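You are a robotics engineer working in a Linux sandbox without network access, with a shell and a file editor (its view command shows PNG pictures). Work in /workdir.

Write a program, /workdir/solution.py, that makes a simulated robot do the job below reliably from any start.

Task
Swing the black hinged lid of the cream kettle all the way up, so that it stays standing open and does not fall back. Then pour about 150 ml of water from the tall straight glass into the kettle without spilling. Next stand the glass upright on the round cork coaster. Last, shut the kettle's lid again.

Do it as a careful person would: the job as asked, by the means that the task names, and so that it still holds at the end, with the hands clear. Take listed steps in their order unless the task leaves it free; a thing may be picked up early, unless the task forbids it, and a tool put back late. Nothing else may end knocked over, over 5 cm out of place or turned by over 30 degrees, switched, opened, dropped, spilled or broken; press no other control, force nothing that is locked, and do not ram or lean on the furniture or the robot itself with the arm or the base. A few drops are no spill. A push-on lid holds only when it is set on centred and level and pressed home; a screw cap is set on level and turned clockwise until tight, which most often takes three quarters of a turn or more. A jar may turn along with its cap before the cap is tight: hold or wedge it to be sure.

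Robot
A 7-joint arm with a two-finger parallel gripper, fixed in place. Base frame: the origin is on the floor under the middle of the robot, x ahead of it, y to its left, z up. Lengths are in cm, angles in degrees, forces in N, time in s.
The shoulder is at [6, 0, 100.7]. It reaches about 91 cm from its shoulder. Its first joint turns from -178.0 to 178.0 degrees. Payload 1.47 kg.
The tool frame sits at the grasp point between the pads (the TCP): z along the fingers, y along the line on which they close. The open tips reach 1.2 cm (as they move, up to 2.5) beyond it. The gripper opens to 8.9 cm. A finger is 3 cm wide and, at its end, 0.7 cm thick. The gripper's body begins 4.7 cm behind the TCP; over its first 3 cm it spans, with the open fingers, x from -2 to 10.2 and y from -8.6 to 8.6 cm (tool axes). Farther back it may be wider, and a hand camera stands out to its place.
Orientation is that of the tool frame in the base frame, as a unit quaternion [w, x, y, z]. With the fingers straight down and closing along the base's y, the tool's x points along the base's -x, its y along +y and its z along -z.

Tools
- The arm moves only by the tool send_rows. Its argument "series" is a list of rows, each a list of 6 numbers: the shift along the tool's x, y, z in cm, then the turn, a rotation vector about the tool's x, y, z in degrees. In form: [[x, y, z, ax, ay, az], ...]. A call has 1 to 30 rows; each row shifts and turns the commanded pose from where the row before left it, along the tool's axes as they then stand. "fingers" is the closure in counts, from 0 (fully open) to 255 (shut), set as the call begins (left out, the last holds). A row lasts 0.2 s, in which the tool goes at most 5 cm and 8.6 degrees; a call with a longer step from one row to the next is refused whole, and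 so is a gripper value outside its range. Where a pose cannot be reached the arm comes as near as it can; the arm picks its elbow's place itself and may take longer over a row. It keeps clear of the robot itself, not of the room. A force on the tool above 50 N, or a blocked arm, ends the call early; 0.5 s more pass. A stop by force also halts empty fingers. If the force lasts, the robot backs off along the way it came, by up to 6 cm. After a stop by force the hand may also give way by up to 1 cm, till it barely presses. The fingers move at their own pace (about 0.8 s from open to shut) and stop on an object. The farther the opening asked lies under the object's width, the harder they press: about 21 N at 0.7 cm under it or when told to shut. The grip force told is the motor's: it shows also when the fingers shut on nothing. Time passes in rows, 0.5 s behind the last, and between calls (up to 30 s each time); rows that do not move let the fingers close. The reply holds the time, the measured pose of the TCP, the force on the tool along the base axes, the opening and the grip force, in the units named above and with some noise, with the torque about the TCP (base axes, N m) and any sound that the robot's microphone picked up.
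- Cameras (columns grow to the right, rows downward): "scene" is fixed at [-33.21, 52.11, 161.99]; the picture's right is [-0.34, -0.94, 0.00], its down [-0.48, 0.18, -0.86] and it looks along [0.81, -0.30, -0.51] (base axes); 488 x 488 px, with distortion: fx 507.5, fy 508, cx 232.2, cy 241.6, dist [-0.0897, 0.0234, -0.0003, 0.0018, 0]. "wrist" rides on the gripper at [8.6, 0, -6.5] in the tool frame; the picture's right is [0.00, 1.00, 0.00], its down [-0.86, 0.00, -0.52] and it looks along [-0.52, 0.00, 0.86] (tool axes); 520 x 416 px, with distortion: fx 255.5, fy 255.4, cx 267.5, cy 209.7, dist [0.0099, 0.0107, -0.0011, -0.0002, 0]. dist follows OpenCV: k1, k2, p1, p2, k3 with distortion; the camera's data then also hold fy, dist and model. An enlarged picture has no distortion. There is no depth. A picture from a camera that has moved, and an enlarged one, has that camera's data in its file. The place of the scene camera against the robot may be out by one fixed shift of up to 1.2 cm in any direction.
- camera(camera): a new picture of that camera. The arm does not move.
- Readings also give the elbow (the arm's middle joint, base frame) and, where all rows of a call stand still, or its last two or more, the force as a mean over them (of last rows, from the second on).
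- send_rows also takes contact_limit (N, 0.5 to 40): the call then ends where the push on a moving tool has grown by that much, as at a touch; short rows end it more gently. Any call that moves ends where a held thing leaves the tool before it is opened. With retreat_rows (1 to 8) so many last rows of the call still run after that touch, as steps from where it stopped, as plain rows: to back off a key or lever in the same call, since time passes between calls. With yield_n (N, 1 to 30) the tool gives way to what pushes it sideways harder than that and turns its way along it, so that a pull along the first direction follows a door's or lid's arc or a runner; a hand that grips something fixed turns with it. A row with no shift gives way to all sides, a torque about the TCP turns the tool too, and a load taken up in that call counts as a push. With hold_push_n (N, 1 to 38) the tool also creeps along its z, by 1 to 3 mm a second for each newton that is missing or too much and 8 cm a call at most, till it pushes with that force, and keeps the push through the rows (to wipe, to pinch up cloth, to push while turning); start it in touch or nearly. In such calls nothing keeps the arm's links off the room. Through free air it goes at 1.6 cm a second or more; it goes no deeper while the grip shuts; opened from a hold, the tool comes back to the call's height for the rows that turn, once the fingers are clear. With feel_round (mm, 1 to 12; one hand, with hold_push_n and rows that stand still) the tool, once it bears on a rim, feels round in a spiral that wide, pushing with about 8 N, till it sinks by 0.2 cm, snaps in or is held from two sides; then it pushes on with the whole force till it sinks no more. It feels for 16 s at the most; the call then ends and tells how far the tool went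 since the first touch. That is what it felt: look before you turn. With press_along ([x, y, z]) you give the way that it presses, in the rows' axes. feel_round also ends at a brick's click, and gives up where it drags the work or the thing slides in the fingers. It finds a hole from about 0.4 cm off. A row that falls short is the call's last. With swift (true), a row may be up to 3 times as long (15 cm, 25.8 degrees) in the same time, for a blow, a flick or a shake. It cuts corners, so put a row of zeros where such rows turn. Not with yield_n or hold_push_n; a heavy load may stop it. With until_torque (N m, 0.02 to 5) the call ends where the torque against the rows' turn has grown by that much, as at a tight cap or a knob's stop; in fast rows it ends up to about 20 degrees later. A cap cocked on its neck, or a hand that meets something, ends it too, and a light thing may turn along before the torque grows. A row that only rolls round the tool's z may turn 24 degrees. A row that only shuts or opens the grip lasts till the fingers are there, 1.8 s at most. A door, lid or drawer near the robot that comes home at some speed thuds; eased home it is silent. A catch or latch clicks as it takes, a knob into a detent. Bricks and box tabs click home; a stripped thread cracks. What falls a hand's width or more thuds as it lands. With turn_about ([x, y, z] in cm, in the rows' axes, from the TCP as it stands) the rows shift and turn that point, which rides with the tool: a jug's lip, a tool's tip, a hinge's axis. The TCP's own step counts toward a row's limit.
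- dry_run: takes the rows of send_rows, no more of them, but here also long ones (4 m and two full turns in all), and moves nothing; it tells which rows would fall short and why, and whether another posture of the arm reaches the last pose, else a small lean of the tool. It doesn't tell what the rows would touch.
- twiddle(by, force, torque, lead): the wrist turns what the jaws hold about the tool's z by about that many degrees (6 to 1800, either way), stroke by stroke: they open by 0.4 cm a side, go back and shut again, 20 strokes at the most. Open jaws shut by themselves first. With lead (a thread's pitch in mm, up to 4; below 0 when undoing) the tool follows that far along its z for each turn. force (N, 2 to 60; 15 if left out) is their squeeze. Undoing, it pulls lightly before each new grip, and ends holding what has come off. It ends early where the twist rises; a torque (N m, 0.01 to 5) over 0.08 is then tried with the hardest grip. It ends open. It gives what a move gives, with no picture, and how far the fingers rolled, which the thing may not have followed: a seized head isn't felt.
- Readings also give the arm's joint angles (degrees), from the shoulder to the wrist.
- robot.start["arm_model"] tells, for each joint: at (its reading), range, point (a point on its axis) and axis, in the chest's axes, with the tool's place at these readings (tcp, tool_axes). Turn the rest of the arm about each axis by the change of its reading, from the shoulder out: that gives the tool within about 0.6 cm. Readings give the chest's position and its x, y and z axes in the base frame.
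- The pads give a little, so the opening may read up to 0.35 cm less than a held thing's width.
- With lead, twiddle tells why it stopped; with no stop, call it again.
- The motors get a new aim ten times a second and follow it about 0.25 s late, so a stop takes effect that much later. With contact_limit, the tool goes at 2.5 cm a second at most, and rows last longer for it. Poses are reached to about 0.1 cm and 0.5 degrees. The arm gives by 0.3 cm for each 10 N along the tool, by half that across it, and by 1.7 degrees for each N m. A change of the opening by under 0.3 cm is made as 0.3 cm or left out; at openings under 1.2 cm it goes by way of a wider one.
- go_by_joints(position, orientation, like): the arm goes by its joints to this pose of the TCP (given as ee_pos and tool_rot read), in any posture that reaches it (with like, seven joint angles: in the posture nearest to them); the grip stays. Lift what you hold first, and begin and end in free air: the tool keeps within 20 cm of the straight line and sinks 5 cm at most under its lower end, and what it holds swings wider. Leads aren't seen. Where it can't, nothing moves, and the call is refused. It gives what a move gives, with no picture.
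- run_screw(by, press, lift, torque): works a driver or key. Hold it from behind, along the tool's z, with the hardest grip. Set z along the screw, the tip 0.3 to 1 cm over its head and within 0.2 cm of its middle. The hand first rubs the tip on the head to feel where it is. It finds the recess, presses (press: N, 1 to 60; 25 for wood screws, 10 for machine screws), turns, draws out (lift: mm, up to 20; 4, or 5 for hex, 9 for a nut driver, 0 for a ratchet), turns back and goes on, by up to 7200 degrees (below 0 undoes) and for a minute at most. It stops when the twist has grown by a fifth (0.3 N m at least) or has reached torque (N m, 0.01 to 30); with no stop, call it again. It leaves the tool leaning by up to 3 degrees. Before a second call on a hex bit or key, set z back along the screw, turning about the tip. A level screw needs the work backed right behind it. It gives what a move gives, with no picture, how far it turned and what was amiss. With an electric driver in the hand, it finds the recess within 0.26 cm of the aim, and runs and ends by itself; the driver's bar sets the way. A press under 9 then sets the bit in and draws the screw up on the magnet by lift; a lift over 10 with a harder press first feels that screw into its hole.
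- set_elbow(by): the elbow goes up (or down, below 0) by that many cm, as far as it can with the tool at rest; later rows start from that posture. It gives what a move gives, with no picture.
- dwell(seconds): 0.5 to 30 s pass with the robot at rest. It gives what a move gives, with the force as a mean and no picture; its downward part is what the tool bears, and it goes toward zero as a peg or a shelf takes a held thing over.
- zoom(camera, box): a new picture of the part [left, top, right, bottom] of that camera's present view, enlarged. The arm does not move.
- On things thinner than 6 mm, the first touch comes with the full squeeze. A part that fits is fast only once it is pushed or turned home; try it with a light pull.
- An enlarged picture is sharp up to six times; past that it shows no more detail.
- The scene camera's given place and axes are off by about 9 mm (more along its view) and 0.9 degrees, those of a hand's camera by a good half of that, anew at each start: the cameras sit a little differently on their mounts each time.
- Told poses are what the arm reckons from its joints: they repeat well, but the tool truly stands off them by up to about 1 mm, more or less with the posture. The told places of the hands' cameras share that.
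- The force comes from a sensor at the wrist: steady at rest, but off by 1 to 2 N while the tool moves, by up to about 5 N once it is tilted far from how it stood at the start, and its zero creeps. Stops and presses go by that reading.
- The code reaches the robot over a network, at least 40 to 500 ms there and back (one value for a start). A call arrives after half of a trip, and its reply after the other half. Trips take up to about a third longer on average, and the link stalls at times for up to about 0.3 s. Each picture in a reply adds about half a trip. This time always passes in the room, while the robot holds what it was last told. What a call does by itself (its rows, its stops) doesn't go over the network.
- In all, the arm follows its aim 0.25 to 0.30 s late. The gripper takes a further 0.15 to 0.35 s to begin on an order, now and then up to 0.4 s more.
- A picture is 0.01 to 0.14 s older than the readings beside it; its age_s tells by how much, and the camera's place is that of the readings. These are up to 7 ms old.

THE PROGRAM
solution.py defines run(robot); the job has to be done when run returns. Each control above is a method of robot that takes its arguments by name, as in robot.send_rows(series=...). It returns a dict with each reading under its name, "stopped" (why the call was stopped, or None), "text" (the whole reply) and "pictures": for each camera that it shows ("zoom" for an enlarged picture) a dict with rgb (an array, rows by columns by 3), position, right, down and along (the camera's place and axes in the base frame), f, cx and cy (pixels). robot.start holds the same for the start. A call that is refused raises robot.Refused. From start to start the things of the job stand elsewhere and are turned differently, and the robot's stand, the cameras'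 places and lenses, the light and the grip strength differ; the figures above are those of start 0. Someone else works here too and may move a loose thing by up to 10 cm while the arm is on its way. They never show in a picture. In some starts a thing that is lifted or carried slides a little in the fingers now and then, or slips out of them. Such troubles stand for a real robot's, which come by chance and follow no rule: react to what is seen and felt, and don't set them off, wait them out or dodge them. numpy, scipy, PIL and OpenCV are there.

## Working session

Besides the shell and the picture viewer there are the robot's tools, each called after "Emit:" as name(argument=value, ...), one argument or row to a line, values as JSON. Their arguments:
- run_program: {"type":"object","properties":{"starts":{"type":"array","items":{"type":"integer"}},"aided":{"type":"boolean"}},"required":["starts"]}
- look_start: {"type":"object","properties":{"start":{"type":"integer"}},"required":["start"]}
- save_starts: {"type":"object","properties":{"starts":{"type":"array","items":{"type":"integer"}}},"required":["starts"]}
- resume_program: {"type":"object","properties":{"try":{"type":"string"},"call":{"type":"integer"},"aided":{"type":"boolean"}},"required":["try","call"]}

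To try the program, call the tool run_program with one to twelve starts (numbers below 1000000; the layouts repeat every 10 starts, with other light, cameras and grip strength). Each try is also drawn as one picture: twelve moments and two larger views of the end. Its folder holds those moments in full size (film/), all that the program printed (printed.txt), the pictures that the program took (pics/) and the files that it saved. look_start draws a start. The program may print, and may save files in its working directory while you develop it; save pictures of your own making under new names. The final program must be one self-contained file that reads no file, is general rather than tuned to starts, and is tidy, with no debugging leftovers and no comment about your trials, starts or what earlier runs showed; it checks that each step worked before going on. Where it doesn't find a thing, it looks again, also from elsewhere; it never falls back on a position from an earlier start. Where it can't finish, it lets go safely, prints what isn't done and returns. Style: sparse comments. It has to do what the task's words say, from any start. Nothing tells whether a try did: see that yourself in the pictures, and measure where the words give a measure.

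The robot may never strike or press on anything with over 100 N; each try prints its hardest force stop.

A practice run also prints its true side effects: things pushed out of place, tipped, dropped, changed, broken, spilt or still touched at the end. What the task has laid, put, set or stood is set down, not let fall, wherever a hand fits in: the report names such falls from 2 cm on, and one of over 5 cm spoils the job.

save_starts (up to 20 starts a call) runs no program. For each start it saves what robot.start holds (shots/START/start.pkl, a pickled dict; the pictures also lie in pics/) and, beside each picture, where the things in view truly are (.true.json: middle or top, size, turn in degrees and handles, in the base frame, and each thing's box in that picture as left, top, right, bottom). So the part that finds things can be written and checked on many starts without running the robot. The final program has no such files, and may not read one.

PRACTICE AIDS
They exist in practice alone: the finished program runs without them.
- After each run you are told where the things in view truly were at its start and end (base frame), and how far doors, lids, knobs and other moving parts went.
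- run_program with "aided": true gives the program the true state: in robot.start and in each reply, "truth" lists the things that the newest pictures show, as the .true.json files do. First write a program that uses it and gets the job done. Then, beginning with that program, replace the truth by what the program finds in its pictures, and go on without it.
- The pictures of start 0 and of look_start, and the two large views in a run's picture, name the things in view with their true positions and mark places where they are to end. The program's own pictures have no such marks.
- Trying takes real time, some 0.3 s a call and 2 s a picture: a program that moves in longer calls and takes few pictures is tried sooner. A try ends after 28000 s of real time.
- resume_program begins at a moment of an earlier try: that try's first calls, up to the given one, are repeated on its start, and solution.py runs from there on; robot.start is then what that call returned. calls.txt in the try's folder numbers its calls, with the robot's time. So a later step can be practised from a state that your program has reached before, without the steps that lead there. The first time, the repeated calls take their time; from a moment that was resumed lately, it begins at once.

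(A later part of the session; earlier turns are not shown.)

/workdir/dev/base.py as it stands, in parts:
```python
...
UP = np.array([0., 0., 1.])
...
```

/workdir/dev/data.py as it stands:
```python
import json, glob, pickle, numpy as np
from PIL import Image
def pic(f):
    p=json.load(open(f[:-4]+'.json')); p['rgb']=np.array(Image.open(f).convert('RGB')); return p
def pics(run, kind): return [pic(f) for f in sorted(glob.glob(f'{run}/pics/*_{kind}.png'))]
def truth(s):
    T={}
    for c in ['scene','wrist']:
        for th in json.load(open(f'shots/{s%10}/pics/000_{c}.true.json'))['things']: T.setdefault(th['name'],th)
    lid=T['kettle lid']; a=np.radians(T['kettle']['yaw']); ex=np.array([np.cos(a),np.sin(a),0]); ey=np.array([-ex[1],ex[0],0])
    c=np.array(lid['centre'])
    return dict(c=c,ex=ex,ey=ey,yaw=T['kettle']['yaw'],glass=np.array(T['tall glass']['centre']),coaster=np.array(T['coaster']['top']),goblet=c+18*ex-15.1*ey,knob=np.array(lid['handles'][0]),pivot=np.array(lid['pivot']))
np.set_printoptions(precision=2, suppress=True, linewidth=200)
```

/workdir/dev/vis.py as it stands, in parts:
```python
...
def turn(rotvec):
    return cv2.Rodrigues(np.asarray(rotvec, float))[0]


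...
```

```bash
cd /workdir; cat > dev/arm.py <<'E'


class Trouble(Exception):
    pass


def heading(az):
    return np.array([np.cos(np.radians(az)), np.sin(np.radians(az)), 0.])


def bearing(point):
    return float(np.degrees(np.arctan2(point[1] - SHOULDER[1], point[0] - SHOULDER[0])))


def apart(a, b):
    return float(np.linalg.norm((a - b)[:2]))


def rot(axis, degrees):
    return turn(axis * np.radians(degrees))


def aim(az, pitch):
    """Tool axes: fingers along a compass heading, pitched down, with the camera on top."""
    level = np.column_stack([UP, np.cross(heading(az), UP), heading(az)])
    return rot(-level[:, 1], pitch) @ level


def between(a, b, step=3.5, angle=7.):
    """Poses from a to b, starting and ending gently, at most step cm and angle degrees apart."""
    spin = Rot.from_matrix(a[1].T @ b[1]).as_rotvec()
    n = int(1.5 * max(np.linalg.norm(b[0] - a[0]) / step, np.degrees(np.linalg.norm(spin)) / angle)) + 1
    t = np.arange(1, n + 1) / n
    return [(a[0] + (b[0] - a[0]) * s, a[1] @ turn(spin * s)) for s in t * t * (3 - 2 * t)]


class Kinematics:
    def __init__(self, start):
        model = start['arm_model']
        chest, origin = np.array(start['chest axes'], float).T, np.array(start['chest position'], float)
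        self.zero = np.array(model['at'], float)
        self.low, self.high = np.array(model['range'], float).T
        self.points = np.array(model['point']) @ chest.T + origin
        self.axes = np.array(model['axis']) @ chest.T
        self.tool = chest @ model['tcp'] + origin, chest @ np.array(model['tool_axes']).T

    def forward(self, q):
        R, t, points, axes = np.eye(3), np.zeros(3), np.empty((7, 3)), np.empty((7, 3))
        for i, angle in enumerate(q - self.zero):
            points[i], axes[i] = R @ self.points[i] + t, R @ self.axes[i]
            R = R @ rot(self.axes[i], angle)
            t = points[i] - R @ self.points[i]
        return R @ self.tool[0] + t, R @ self.tool[1], points, axes

    def solve(self, pose, q, settle=0):
        """Joint angles for a pose by small steps from q, or None; settle draws the elbow back towards q."""
        rest = q = np.array(q, float)
        for i in range(settle + 15):
            p, R, points, axes = self.forward(q)
            error = np.r_[(pose[0] - p) / 30, cv2.Rodrigues(pose[1] @ R.T)[0].ravel()]
            if i >= settle and np.abs(error).max() < 3e-3:
                return q
            J = np.vstack([np.cross(axes, p - points).T / 30, axes.T])
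            inverse = J.T @ np.linalg.inv(J @ J.T + 1e-3 * np.eye(6))
            dq = np.degrees(inverse @ error) + .3 * (i < settle) * (np.eye(7) - inverse @ J) @ (rest - q)
            q = np.clip(q + dq / max(1, np.abs(dq).max() / 20), self.low + 2, self.high - 2)
        return None

    def clearance(self, q, things, top):
        """Least gap from hand and forearm to the worktop and to upright cylinders (x, y, radius, top)."""
        p, R, points, axes = self.forward(q)
        forearm = [[*points[4] - back * axes[4], 5.5] for back in range(0, 36, 7)]
        balls = np.r_[np.c_[p + HAND[:, :3] @ R.T, HAND[:, 3]], forearm]
        things = np.array(things)
        beside = np.linalg.norm(balls[:, None, :2] - things[:, :2], axis=2) - things[:, 2]
        gaps = np.hypot(np.maximum(beside, 0), np.maximum(balls[:, 2:3] - things[:, 3], 0))
        return (np.minimum(gaps.min(1), balls[:, 2] - top) - balls[:, 3]).min()

    def margin(self, q, stops, things, top):
        """The least clearance on straight moves through some poses, and the joint angles at the end."""
        least = np.inf
        for pose in stops:
            for step in between(self.forward(q)[:2], pose, 6, 15):
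                q = self.solve(step, q)
                if q is None:
                    return -np.inf, None
                least = min(least, self.clearance(q, things, top), np.minimum(q - self.low, self.high - q).min() / 3)
        return least, q


class Arm:
    def __init__(self, robot):
        self.robot, self.kin = robot, Kinematics(robot.start)
        self.read(robot.start)

    def read(self, reply):
        w, x, y, z = reply['tool_rot']
        self.p, self.R = np.array(reply['ee_pos'], float), Rot.from_quat([x, y, z, w]).as_matrix()
        self.q, self.width = np.array(reply['joint angles'], float), reply['width']
        return reply

    def rows(self, poses):
        poses = [(self.p, self.R)] + poses
        return [[*map(float, R.T @ (to - p)), *map(float, Rot.from_matrix(R.T @ Q).as_rotvec(degrees=True))]
                for (p, R), (to, Q) in zip(poses, poses[1:])]

    def reaches(self, stops):
        reply = self.robot.dry_run(series=self.rows(stops))
        return reply

    def follow(self, poses, **options):
        """Runs through the poses; False if the arm was stopped or fell short."""
        for i in range(0, len(poses), 30):
            part = poses[i:i + 30]
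            reply = self.read(self.robot.send_rows(series=self.rows(part), **options))
            if reply['stopped'] or np.linalg.norm(self.p - part[-1][0]) > 1.2:
                return False
        return True

    def move(self, pose, step=3.5, angle=7., **options):
        if not self.follow(between((self.p, self.R), pose, step, angle), **options):
            raise Trouble('the arm was stopped on its way')

    def grip(self, opening):
        counts = int(np.interp(opening, [0, 1.89, 3.67, 5.39, 7.21, 8.89], [255, 200, 150, 100, 50, 0]))
        self.read(self.robot.send_rows(series=[[0.] * 6] * 5, fingers=counts))
        return self.width

    def load(self, seconds=1.):
        return -self.read(self.robot.dwell(seconds=seconds))['mean force'][2]

    def travel(self, pose):
        """Goes by the joints, high in free air, into the posture with the elbow up and the wrist untwisted."""
        q = self.kin.solve(pose, [bearing(pose[0] - 25 * pose[1][:, 2]), 10, 0, 100, 0, 0, 0], 45)
        if q is None:
            raise Trouble('a place to look from is out of reach')
        self.by_joints(q)

    def by_joints(self, q, depth=0):
        p, R = self.kin.forward(q)[:2]
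        x, y, z, w = map(float, Rot.from_matrix(R).as_quat())
        try:
            self.read(self.robot.go_by_joints(position=p.tolist(), orientation=[w, x, y, z], like=q.tolist()))
        except self.robot.Refused:
            if depth > 3:
                raise Trouble('the arm finds no way')
            self.by_joints((q + self.q) / 2, depth + 1)
            self.by_joints(q, depth + 1)
E
cat > dev/t12.py <<'E'
import sys,time; sys.path.insert(0,'dev')
from data import *; from vis import *
SHOULDER=np.array([6.,0,0])
HAND=np.array([[0,0,-24.7,5],[0,0,-17,5],[0,0,-10,5.7],[-5.5,0,-10,2.7],[8.6,0,-6.5,1.8],[0,6.6,-6,2.2],[0,-6.6,-6,2.2],[0,5,0,1.8],[0,-5,0,1.8]])
exec(open('dev/arm.py').read())
import base; print(abs(base.aim(30,20)-aim(30,20)).max())
for s in range(10):
    st=pickle.load(open(f'shots/{s}/start.pkl','rb')); K=Kinematics(st); T=truth(s); O=T['c']*[1,1,0]+91*UP; ex,ey=T['ex'],T['ey']
    hub=O-21*ey-5*ex+24*UP; hub=hub,aim(bearing(hub),20)
    q=K.solve(hub,[bearing(hub[0]),10,0,100,0,0,0],45)
    things=[[-6,16,3,200],[6,0,7,110],[*O[:2],7.6,123],[*(O+10*ex)[:2],3.5,112],[*T['goblet'][:2],4.3,108]]
    print(s,q.round(),round(K.clearance(q,things+[[*T['glass'][:2],3.2,106]],91),1)); t=time.time()
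    g=T['glass']*[1,1,0]+99*UP; out=[]
    for off in range(-70,61,10):
        R=aim(bearing(g)+off,20); pre=g-9*R[:,2]
        m,q1=K.margin(q,[(pre+9*UP,R),(pre,R)],things+[[*g[:2],3.2,106]],91)
        m2,q2=K.margin(q1,[(g,R),(g+5*UP,R),hub],things,91) if q1 is not None else (-9,None)
        out.append(f'{min(m,m2):4.1f}')
    print('  g',' '.join(out),q2 if q2 is None else q2.round(),round(time.time()-t,1))
    g=T['coaster']*[1,1,0]+99.6*UP; out=[]
    for off in range(-70,61,10):
        az=bearing(g)+off; R=aim(az,20); pre=g-9*R[:,2]
        m,q1=K.margin(q,[(g-8.5*heading(az)+7*UP,aim(az,50)),(g+4*UP,R),(g,R)],things,91)
        m2,q2=K.margin(q1,[(pre,R),(pre+9*UP,R),hub],things,91) if q1 is not None else (-9,None)
        out.append(f'{min(m,m2):4.1f}')
    print('  c',' '.join(out))
E
python3 dev/t12.py
```

```text
2.220446049250313e-16
0 [ 49. -40.  -0. 159.  -0. -10.  -0.] 5.9
  g -5.5 -5.5 -5.5 -5.5 -5.5 -5.5 -0.7 -1.7 -0.7  2.3  3.6  3.6  3.6  2.6 [ 48. -40.  -1. 159.  -4. -10.   3.] 0.1
  c -5.4 -5.5 -5.5 -5.5 -inf -inf -inf -inf -inf -inf -inf  2.2  3.7  4.2
1 [ 54. -26.   0. 151.   0. -14.   0.] 7.0
  g -5.5 -5.5 -5.5 -5.5 -5.5 -5.5 -1.1 -2.4 -1.1  2.3  3.6  3.6  3.6  2.8 [ 51. -26.  -0. 151.  -9. -15.   8.] 0.1
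  c -5.5 -5.5 -5.5 -5.5 -inf -inf -inf -inf -inf -inf -inf  1.7  4.2  4.2
2 [ -2. -44.   0. 162.   0.  -8.   0.] 4.8
  g -5.5 -5.5 -5.5 -5.5 -5.5 -inf -inf -inf -inf -inf  1.7  3.0  3.5  3.6 [ -2. -45.  -1. 162.  -6.  -8.   5.] 0.1
  c -5.5 -5.5 -5.5 -5.5 -inf -inf -inf -inf -inf -inf -inf  1.3  2.6  3.2
3 [ 48. -40.   0. 159.   0. -10.   0.] 5.9
  g -5.5 -5.5 -5.5 -5.5 -5.5 -5.5 -1.6 -inf -1.6  1.5  1.6  0.5 -0.7 -1.8 [ 48. -40.  -1. 159.  -6. -10.   5.] 0.2
  c -5.5 -5.5 -5.5 -inf -inf -inf -inf -inf -inf -inf -inf -inf  2.1  3.4
4 [ 96. -41.  -0. 160.  -0.  -9.  -0.] 1.9
  g -5.5 -5.5 -5.5 -5.5 -5.5 -inf -inf -inf -inf -inf  1.0  1.8  2.3  2.6 [ 95. -41.  -1. 160.  -7.  -9.   5.] 0.1
  c -5.5 -5.5 -5.5 -5.5 -5.5 -inf -inf -inf -inf -1.4  1.5  1.3  0.9 -0.3
5 [ 49. -40.  -0. 159.  -0. -10.   0.] 5.9
  g -5.5 -5.5 -5.5 -5.5 -5.5 -inf -inf -inf -inf -inf  3.0  3.6  3.6  3.6 [ 48. -40.  -1. 159.  -6. -10.   5.] 0.1
  c -5.5 -5.5 -5.5 -5.5 -5.5 -inf -inf -inf -inf -inf  0.6  3.4  4.1  4.0
6 [ 54. -26.  -0. 151.  -0. -14.  -0.] 8.0
  g -5.5 -4.4 -4.5 -5.5 -5.5 -5.5 -0.3  3.6  3.5  3.6  3.6  3.6  3.6 -0.1 [ 52. -26.  -0. 151.  -6. -14.   5.] 0.1
  c -5.5 -5.5 -5.5 -5.5 -5.5 -5.5 -inf -inf -inf  0.6  4.1  4.2  4.2  3.4
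7 [ 42. -40.   0. 159.   0. -10.  -0.] 5.9
  g -5.5 -5.5 -5.5 -5.5 -5.5 -inf -inf -inf -inf -inf  2.9  3.6  3.6  3.6 [ 42. -40.  -1. 159.  -5. -10.   4.] 0.1
  c -5.5 -5.5 -5.5 -5.5 -5.5 -5.5 -inf -inf -inf -0.1  3.9  2.9  1.6  0.6
8 [ 48. -27.   0. 151.   0. -14.   0.] 5.3
  g -5.5 -5.5 -5.5 -5.5 -inf -inf -inf -inf -inf -inf -inf -0.7 -0.3 -0.2 [ 44. -27.  -0. 151. -18. -14.  16.] 0.1
  c -5.5 -5.5 -5.5 -5.5 -5.5 -5.5 -inf -inf -inf  0.3  4.1  4.1  4.2  4.2
9 [ 42. -40.   0. 159.   0. -10.   0.] 4.9
  g -5.5 -5.5 -5.5 -inf -inf -inf -inf -inf -inf -inf -inf -inf -2.3 -0.8 [ 40. -39.  -4. 159. -20. -10.  16.] 0.1
  c -5.5 -5.5 -5.5 -5.5 -5.1 -5.5 -2.5  0.5  0.1 -0.2 -0.3 -1.8 -2.2 -2.2
```

```bash
cd /workdir; cat > dev/t13.py <<'E'
exec(open('dev/t12.py').read().split('for s in range')[0])
s=0
st=pickle.load(open(f'shots/{s}/start.pkl','rb')); K=Kinematics(st); T=truth(s); O=T['c']*[1,1,0]+91*UP; ex,ey=T['ex'],T['ey']
hub=O-21*ey-5*ex+24*UP; hub=hub,aim(bearing(hub),20)
q=K.solve(hub,[bearing(hub[0]),10,0,100,0,0,0],45)
things=[[-6,16,3,200],[6,0,7,110],[*O[:2],7.6,123],[*(O+10*ex)[:2],3.5,112],[*T['goblet'][:2],4.3,108]]
g=T['glass']*[1,1,0]+99*UP;R=aim(bearing(g)-30,20); pre=g-9*R[:,2]
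for pose in [(pre+9*UP,R),(pre,R),(g,R)]:
    for st in between(K.forward(q)[:2],pose,6,15):
        q=K.solve(st,q); P=K.forward(q)[2]; print(q.round(),P[3].round(),P[4].round(),[round(K.clearance(q,[t],0),1) for t in things])
E
python3 dev/t13.py
```

```text
2.220446049250313e-16
[ 32. -43.  21. 161.   6.  -9.  10.] [ -9.  -7. 125.] [ 15.  16. 115.] [np.float64(5.4), np.float64(5.0), np.float64(12.9), np.float64(19.9), np.float64(15.8)]
[ 15. -59.  48. 160.  14.   3.  28.] [-17.  -2. 119.] [ 10.  20. 114.] [np.float64(-3.2), np.float64(5.8), np.float64(16.1), np.float64(23.7), np.float64(19.1)]
[ 10. -67.  57. 158.  17.  13.  37.] [-20.  -0. 115.] [  7.  22. 114.] [np.float64(-5.5), np.float64(7.6), np.float64(17.9), np.float64(25.9), np.float64(21.1)]
[ 10. -67.  61. 160.  18.  10.  39.] [-20.  -0. 114.] [  7.  22. 112.] [np.float64(-5.5), np.float64(7.0), np.float64(17.9), np.float64(25.9), np.float64(20.9)]
[  9. -66.  68. 164.  20.   4.  44.] [-20.   1. 114.] [  7.  21. 108.] [np.float64(-5.5), np.float64(6.6), np.float64(17.9), np.float64(25.9), np.float64(20.9)]
[  7. -66.  73. 165.  21.   1.  47.] [-21.   2. 114.] [  8.  21. 106.] [np.float64(-5.5), np.float64(6.6), np.float64(17.9), np.float64(25.9), np.float64(20.9)]
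[  0. -62.  76. 163.  20.  -5.  47.] [-19.   5. 116.] [ 10.  22. 105.] [np.float64(-5.5), np.float64(7.4), np.float64(15.7), np.float64(23.8), np.float64(19.3)]
[-14. -56.  83. 159.  18. -14.  47.] [-16.  11. 118.] [ 13.  23. 103.] [np.float64(-4.2), np.float64(9.2), np.float64(11.8), np.float64(19.8), np.float64(16.6)]
[-21. -54.  86. 157.  17. -17.  47.] [-14.  13. 118.] [ 15.  24. 103.] [np.float64(-2.6), np.float64(10.4), np.float64(9.6), np.float64(17.6), np.float64(15.3)]
```

```bash
cd /workdir; python3 - <<'E'
s=open('dev/arm.py').read()
a=s.index("    def solve("); b=s.index("    def clearance(")
s=s[:a]+'''    def solve(self, pose, q, settle=3):
        """Joint angles for a pose by small steps from q, or None; the spare freedom keeps the elbow upright."""
        q = np.array(q, float)
        for i in range(settle + 15):
            p, R, points, axes = self.forward(q)
            error = np.r_[(pose[0] - p) / 30, cv2.Rodrigues(pose[1] @ R.T)[0].ravel()]
            if i >= settle and np.abs(error).max() < 3e-3:
                return q
            J = np.vstack([np.cross(axes, p - points).T / 30, axes.T])
            inverse = J.T @ np.linalg.inv(J @ J.T + 1e-3 * np.eye(6))
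            pull = -q * [0, 0, .7, 0, .03, 0, .03] * (i < settle)
            dq = np.degrees(inverse @ error) + pull - inverse @ J @ pull
            q = np.clip(q + dq / max(1, np.abs(dq).max() / 20), self.low + 2, self.high - 2)
        return None

'''+s[b:]
open('dev/arm.py','w').write(s)
E
python3 dev/t13.py; python3 dev/t12.py
```

```text
2.220446049250313e-16
[ 32. -43.  20. 161.   2.  -9.  12.] [ -9.  -7. 125.] [ 16.  16. 115.] [np.float64(5.6), np.float64(5.0), np.float64(12.9), np.float64(19.8), np.float64(15.8)]
[ 16. -57.  44. 161.   1.   3.  38.] [-17.  -3. 120.] [ 11.  19. 115.] [np.float64(-2.0), np.float64(5.4), np.float64(16.1), np.float64(23.7), np.float64(19.1)]
[ 15. -61.  48. 158. -12.  13.  58.] [-18.  -3. 118.] [  8.  20. 116.] [np.float64(-4.4), np.float64(6.9), np.float64(17.9), np.float64(25.9), np.float64(21.1)]
[ 16. -59.  47. 159. -27.  11.  71.] [-17.  -3. 119.] [  9.  20. 115.] [np.float64(-3.5), np.float64(6.2), np.float64(17.9), np.float64(25.9), np.float64(20.9)]
[ 13. -58.  52. 162. -40.   6.  87.] [-18.  -1. 119.] [ 10.  20. 113.] [np.float64(-3.5), np.float64(5.4), np.float64(17.9), np.float64(25.9), np.float64(20.9)]
[ 11. -58.  54. 162. -50.   4.  99.] [-18.  -0. 119.] [ 10.  20. 112.] [np.float64(-3.7), np.float64(5.5), np.float64(17.9), np.float64(25.9), np.float64(20.9)]
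[  1. -58.  58. 159. -58.  -2. 107.] [-17.   4. 119.] [ 13.  21. 112.] [np.float64(-5.5), np.float64(7.1), np.float64(15.8), np.float64(23.8), np.float64(19.3)]
[-18. -65.  67. 154. -58. -16. 113.] [-17.  13. 115.] [ 17.  23. 111.] [np.float64(-3.2), np.float64(9.8), np.float64(11.8), np.float64(19.8), np.float64(16.6)]
[-27. -69.  71. 151. -56. -22. 114.] [-16.  16. 113.] [ 19.  24. 110.] [np.float64(-0.5), np.float64(11.4), np.float64(9.6), np.float64(17.6), np.float64(15.3)]
2.220446049250313e-16
0 [ 49. -40.  -0. 159.   0. -10.  -0.] 5.9
  g -inf -5.0 -5.5 -5.5 -5.5 -5.5 -1.0 -1.7 -1.0  1.4  3.6  3.6  3.6  2.6 [ 52. -38.   8. 155.  53. -10. -44.] 0.1
  c -4.6 -5.5 -5.5 -4.8 -5.0 -inf -inf -inf -inf -inf -1.5  2.0  4.2  4.2
1 [ 54. -26.   0. 151.  -0. -15.   0.] 7.0
  g -inf -5.5 -5.5 -5.5 -5.5 -5.5 -1.6 -2.4 -1.6  0.8  3.6  3.5  3.6 -6.6 [ 164. -114.  -45.  146. -131.   95.   44.] 0.1
  c -2.8 -4.3 -5.3 -4.0 -4.7 -inf -inf -inf -inf -inf -2.5  1.1  3.8  4.2
2 [ -2. -45.   0. 162.  -0.  -8.   0.] 4.8
  g -8.3 -5.5 -5.5 -5.5 -4.4 -inf -inf -inf -inf -inf  0.8  2.8  3.1  2.5 [ -4. -42.  15. 155.  70.  -5. -57.] 0.1
  c -5.3 -4.9 -3.7 -1.7 -3.1 -inf -inf -inf -inf -inf -5.5 -5.5 -5.2 -5.5
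3 [ 48. -40.   0. 159.  -0. -10.   0.] 5.9
  g -inf -5.5 -5.5 -5.5 -3.5 -5.5 -2.8 -inf -2.0  0.7  1.7  0.5 -0.7 -1.9 [ 52. -38.   8. 155.  49. -10. -41.] 0.2
  c -5.5 -5.5 -5.5 -5.0 -inf -inf -inf -inf -inf -inf -inf -5.5 -2.8  1.3
4 [ 96. -41.  -0. 160.   0.  -9.  -0.] 1.9
  g -8.3 -5.5 -5.5 -5.5 -5.5 -inf -inf -inf -inf -inf -4.0 -4.1 -4.0 -4.2 [ 96. -38.  14. 149.  87.  -8. -74.] 0.1
  c -5.5 -5.5 -5.5 -5.5 -5.0 -5.5 -5.5 -inf -1.0 -3.4 -4.2 -4.2 -4.2 -4.2
5 [ 49. -40.  -0. 159.   0. -10.  -0.] 5.9
  g -8.4 -5.5 -5.5 -4.1 -1.5 -5.5 -inf -inf -inf -3.0  2.1  3.6  3.6  3.6 [ 57. -35.   8. 146.  91. -12. -81.] 0.2
  c  0.1  1.2  1.8  2.9  1.4 -inf -inf -inf -inf -inf  1.3  3.2  2.7  2.7
6 [ 54. -26.  -0. 151.   0. -14.  -0.] 8.0
  g -inf -inf -5.3 -5.5 -5.5 -inf  0.9  3.6  3.6 -inf  3.6  3.6  3.6 -inf None 0.1
  c -3.2 -2.1 -0.4  1.8  3.5 -5.5 -1.5 -inf  0.7  0.0  4.2  4.2  4.2  3.3
7 [ 42. -40.   0. 159.  -0. -10.   0.] 5.9
  g -8.4 -5.5 -5.5 -4.7 -0.7 -5.5 -inf -inf -inf -3.0  2.3  3.6  3.6  3.6 [ 51. -35.   8. 146.  90. -13. -81.] 0.2
  c -0.4  0.3  1.3  2.8  4.2 -5.5 -1.0 -inf  0.3 -0.5  4.0  2.9  1.6  0.6
8 [ 48. -27.   0. 151.  -0. -14.   0.] 5.3
  g -5.5 -5.5 -5.5 -5.0 -inf -inf -inf -inf -inf -inf -inf  0.2  3.6  3.6 [  37.  -25.   20.  132.  118.   -5. -107.] 0.1
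  c -2.6 -1.7 -0.2  2.0  3.7 -5.5 -1.7 -inf  0.4 -0.3  4.2  4.2  4.2  4.2
9 [ 42. -40.   0. 160.  -0. -10.   0.] 4.9
  g -5.5 -5.5 -5.5 -4.0 -inf -inf -inf -inf -inf -inf -inf -1.3  1.4  3.0 [ 36. -37.  19. 147.  91.  -4. -77.] 0.1
  c -1.1 -0.2  1.1  3.0  2.8  2.0 -5.5  0.5  0.1 -0.1 -0.3 -1.8 -2.2 -2.2
```

```bash
cd /workdir; python3 - <<'E'
s=open('dev/arm.py').read()
s=s.replace("def solve(self, pose, q, settle=3):","def solve(self, pose, q, settle=0):").replace("pull = -q * [0, 0, .7, 0, .03, 0, .03] * (i < settle)","pull = -q * [0, 0, .5, 0, 0, 0, 0] * (i < settle)")
open('dev/arm.py','w').write(s)
E
cat > dev/t14.py <<'E'
exec(open('dev/t12.py').read().split('for s in range')[0])
for s in range(10):
    st=pickle.load(open(f'shots/{s}/start.pkl','rb')); K=Kinematics(st); T=truth(s); O=T['c']*[1,1,0]+91*UP; ex,ey=T['ex'],T['ey']
    hub=O-16*ey-6*ex+12.5*UP; hub=hub,aim(bearing(hub),20)
    q=K.solve(hub,[bearing(hub[0]),10,0,130,0,-30,0],20)
    things=[[-6,16,3,200],[6,0,7,110],[*O[:2],7.6,123],[*(O+10*ex)[:2],3.5,112],[*T['goblet'][:2],4.3,108]]
    print(s,q.round(),round(K.clearance(q,things,91),1)); t=time.time()
    g=T['glass']*[1,1,0]+99*UP; out=[];o2=[]
    for off in range(-70,61,10):
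        R=aim(bearing(g)+off,20); pre=g-9*R[:,2]; sg=np.clip(off/25,-1,1)
        q0=K.solve((pre,R),[bearing(pre-25*R[:,2]),10,0,140,-70*sg,-60,30*sg],20)
        m=m2=-np.inf;q2=None
        if q0 is not None:
            m,q1=K.margin(q0,[(pre+9*UP,R),(pre,R)],things+[[*g[:2],3.2,106]],91)
            m2,q2=K.margin(q0,[(g,R),(g+4.5*UP,R),hub],things,91)
        out.append(f'{min(m,m2):4.1f}'); o2.append('   -' if q2 is None else f'{q2[2]:4.0f}')
    print('  g',' '.join(out)); print('   ',' '.join(o2))
    g=T['coaster']*[1,1,0]+99.6*UP; out=[]
    for off in range(-70,61,10):
        az=bearing(g)+off; R=aim(az,20); pre=g-9*R[:,2]
        m,q1=K.margin(q,[(g+4*UP,R),(g,R),(pre,R),(pre+9*UP,R)],things,91)
        out.append(f'{m:4.1f}')
    print('  c',' '.join(out))
E
python3 dev/t14.py
```

```text
2.220446049250313e-16
0 [ 49. -10.  -0. 160.  -0. -40.   0.] 6.3
  g -inf  2.2  2.5  2.0  2.2  2.9  2.2 -1.7  2.2  3.6  3.5  3.5  1.3 -3.4
     -24  -25  -26  -26  -26  -25  -22   -1   20   23   25   24   24   23
  c -inf -inf -5.5 -5.5 -5.5 -5.5 -inf -inf -inf  0.4  4.2  4.2  2.6 -inf
1 [ 54.  -0.  -0. 149.   0. -39.  -0.] 5.9
  g -inf  2.1  1.8  1.4  1.4  2.2  1.9 -2.4  1.9  3.6  3.6  3.5  3.6  1.9
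     -18  -19  -20  -22  -23  -23  -22    0   23   24   24   23   21   20
  c -inf -inf -5.0 -5.5 -5.5 -5.5 -inf -inf -inf -0.2  3.9  4.2  2.1 -inf
2 [ -1. -14.   0. 163.   0. -40.  -0.] 5.1
  g -inf  1.3  3.4  3.5  3.6  3.1 -2.2 -inf -2.2  3.1  3.5  3.5  3.5  1.4
     -29  -31  -32  -33  -34  -35  -34    -   29   30   30   28   27   25
  c -inf -inf  2.4  1.9 -1.1 -3.5 -inf -inf -inf -0.4  2.6  3.6  0.7 -inf
3 [ 49. -10.   0. 160.   0. -40.  -0.] 6.3
  g -inf  2.1  3.6  3.5  3.6  3.6  1.7 -inf  1.7  3.0  1.7  0.6 -0.7 -1.9
     -18  -20  -20  -21  -22  -21  -18    -   28   31   31   31   30   29
  c -inf -inf -5.5 -5.5 -5.5 -inf -inf -inf -inf -2.1  2.1  3.9  2.3 -inf
4 [ 96. -11.  -0. 161.  -0. -40.   0.] 1.7
  g -inf -5.5 -5.5 -5.5 -5.5 -5.5 -5.5 -inf -1.8  1.2  1.2  1.3  1.4  1.4
     -27  -29  -31  -32  -33  -33  -33    -   30   31   31   29   28   26
  c -inf -inf -5.5 -5.5 -5.5 -5.5 -5.5 -inf -inf  4.2  3.2  2.0  1.0 -inf
5 [ 49. -10.  -0. 160.  -0. -40.   0.] 6.3
  g -inf  1.6  0.8  0.2  0.2  0.6 -1.1 -inf -1.1  3.6  3.6  3.5  3.6  1.6
     -26  -28  -29  -31  -32  -32  -31    -   29   30   30   29   27   26
  c -inf -inf  2.7  0.9 -0.4  0.2 -inf -inf -inf  2.6  4.2  4.2  1.8 -inf
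6 [ 54.  -0.  -0. 149.  -0. -39.   0.] 5.9
  g -inf  2.5  1.0  0.6  1.0  1.9  3.4  3.6  3.5  3.5  3.5  3.5 -1.5 -5.5
     -21  -20  -20  -20  -19  -18  -15   -5    5    9   10   11   11   11
  c -inf -inf  3.4  1.4  0.1  0.2  0.3 -inf  0.2  4.2  4.2  4.2  3.3 -inf
7 [ 43. -10.  -0. 160.   0. -40.  -0.] 6.5
  g -inf  0.6 -0.6 -1.2 -1.4 -0.8 -1.2 -inf -1.2  3.6  3.6  3.5  3.6  1.6
     -31  -32  -34  -35  -36  -36  -36    -   25   26   26   25   23   22
  c -inf -inf  3.0  4.2  4.1  3.5 -0.2 -inf -0.9  4.2  4.0  2.9  1.6 -inf
8 [ 49.  -1.  -0. 150.   0. -39.  -0.] 6.3
  g -inf -inf -5.2 -5.5 -5.5 -5.5 -inf -inf -inf -0.9  2.1  1.5  0.7 -inf
     -32  -36  -41  -47  -54  -63    -    -    -   55   47   41   36   31
  c -inf -inf  3.3  2.6  1.0  1.0 -0.1 -inf -0.1  4.2  4.2  4.2  3.2 -inf
9 [ 43. -10.   0. 160.   0. -40.  -0.] 6.5
  g -inf -inf -inf -inf -inf -inf -inf -inf -inf -inf -inf -inf -inf -inf
       -  -37  -41  -46  -51    -    -    -    -    -   56   51   47   42
  c -inf -inf  2.9  3.5  2.8  2.0  1.2  0.6  0.1 -0.1 -0.3 -1.8 -2.2 -inf
```

```bash
cd /workdir; sed -i 's/\*points\[4\] - back \* axes\[4\], 5.5\]/*points[4] - back * axes[4], 5]/' dev/arm.py; cat > dev/t14.py <<'E'
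exec(open('dev/t12.py').read().split('for s in range')[0])
print('   ',' '.join(f'{o:4d}' for o in range(-70,71,10)))
for s in range(10):
    st=pickle.load(open(f'shots/{s}/start.pkl','rb')); K=Kinematics(st); T=truth(s); O=T['c']*[1,1,0]+91*UP; ex,ey=T['ex'],T['ey']
    hub=O-16*ey-6*ex+12.5*UP; hub=hub,aim(bearing(hub),20)
    q=K.solve(hub,[bearing(hub[0]),10,0,130,0,-30,0],20)
    things=[[-6,16,2.5,200],[6,0,6.3,107],[*O[:2],7.6,123],[*(O+10*ex)[:2],3.5,112],[*T['goblet'][:2],4.3,108]]
    g=T['glass']*[1,1,0]+99*UP; out=[];o2=[]
    for off in range(-70,71,10):
        az=bearing(g)+off;R=aim(az,20); pre=g-9*R[:,2]; sg=np.clip(off/25,-1,1)
        q0=K.solve((pre,R),[bearing(pre-25*R[:,2]),10,0,140,-70*sg,-60,30*sg],20)
        m=m2=-np.inf;q2=None
        if q0 is not None:
            m,q1=K.margin(q0,[(g-7*heading(az)+13*UP,aim(az,40))],things+[[*g[:2],3.2,106]],91)
            m2,q2=K.margin(q0,[(g,R),(g+4.5*UP,R),hub],things,91)
            if s==9 and off in (-50,40,50,60): print(off,q0.round(),q1,m,m2)
        out.append(f'{min(m,m2):4.1f}')
    print(s,'g',' '.join(out))
    g=T['coaster']*[1,1,0]+99.6*UP; out=[]
    for off in range(-70,71,10):
        az=bearing(g)+off; R=aim(az,20); pre=g-9*R[:,2]
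        m,q1=K.margin(q,[(g+4*UP,R),(g-8.5*heading(az)+7*UP,aim(az,50)),(g+4*UP,R),(g,R),(pre,R),(g-7*heading(az)+13*UP,aim(az,40))],things,91)
        out.append(f'{m:4.1f}')
    print('  c',' '.join(out))
E
python3 dev/t14.py
```

```text
2.220446049250313e-16
     -70  -60  -50  -40  -30  -20  -10    0   10   20   30   40   50   60   70
0 g -inf  3.4  3.6  3.5  3.5  3.6  3.6  2.5  3.6  3.6  3.5  3.5  1.8 -2.9 -inf
  c -inf -inf -5.0 -5.0 -5.0 -5.0 -inf -inf -inf  1.4  4.2  4.2  2.5 -inf -inf
1 g -inf  3.5  3.2  2.8  2.9  3.6  3.6  2.1  3.6  3.6  3.6  3.5  3.6  2.4 -inf
  c -inf -inf -3.6 -5.0 -5.0 -5.0 -inf -inf -inf  1.0  4.2  4.2  2.8 -inf -inf
2 g  0.9  3.4  3.6  3.5  3.6  3.6  0.8 -inf -0.7  3.6  3.5  3.5  3.6  3.4 -1.1
  c -inf -inf  2.1  3.1 -1.9 -4.8 -inf -inf -inf -0.4  3.8  4.2 -inf -inf -inf
3 g -inf  3.5  3.6  3.5  3.6  3.6  3.6 -inf  3.6  3.0  1.7  0.6 -0.7 -1.9 -inf
  c -inf -inf -5.0 -5.0 -5.0 -inf -inf -inf -inf -0.9  3.2  4.2  2.3 -inf -inf
4 g -5.0 -5.0 -5.0 -5.0 -5.0 -5.0 -5.0 -inf  1.2  2.2  2.2  2.3  2.4  1.9 -2.8
  c -inf -inf -5.0 -5.0 -5.0 -5.0 -5.0 -inf  0.8  4.1  3.2  2.0  0.9 -inf -inf
5 g  0.8  3.4  2.6  2.0  1.8  2.3  2.0 -inf  2.0  3.6  3.6  3.5  3.6  2.3 -2.4
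  c -inf -inf  2.8  2.9  0.2 -0.8 -inf -inf -inf  3.2  4.2  4.1  1.4 -inf -inf
6 g -inf  1.8  3.0  2.0  2.3  3.4  3.5  3.6  3.5  3.5  3.5  3.5 -1.0 -5.0 -inf
  c -inf  1.7  4.2  3.2  1.4  0.9 -1.8 -inf  4.2  4.1  4.2  4.2  4.0  1.5 -inf
7 g  0.8  1.9  1.1  0.5  0.3  0.9  2.0 -inf  1.9  3.6  3.6  3.5  3.6  3.5 -2.0
  c -inf  0.8  3.4  4.2  4.1  3.6 -4.4 -inf  2.0  4.1  4.0  2.9  1.6 -inf -inf
8 g -inf -1.6 -3.2 -4.5 -5.0 -4.5 -inf -inf -inf -1.6  2.9  3.3  2.7  1.7 -inf
  c -inf  1.6  4.0  4.2  2.4  1.8 -2.1 -inf  4.2  4.1  4.2  4.2  3.9  1.4 -inf
-50 [110.   1.  -0. 149. 127. -87. -25.] [105.86 -19.27  -7.33 130.34 132.3  -92.31 -59.57] -0.3411529423948627 -0.3998883322781728
40 [ -42.   -7.    0.  159. -125.  -85.   25.] [ -39.84  -28.42    9.77  136.97 -129.1   -92.47   62.74] 0.8431593433089452 3.552077770502893
50 [ -35.    1.    0.  149. -127.  -87.   25.] [ -31.07  -19.31    7.34  130.39 -132.31  -92.33   59.55] 0.889630262010968 3.485248545442635
60 [ -28.    8.    0.  140. -130.  -90.   26.] None -inf 2.5893704041228838
9 g -inf -inf -0.4 -2.7 -inf -inf -inf -inf -inf -inf -inf  0.8  0.9 -inf -inf
  c -inf  1.3  2.9  3.5  2.8  2.0  1.2  0.6  0.1 -0.1 -0.3 -1.8 -2.2 -inf -inf
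```

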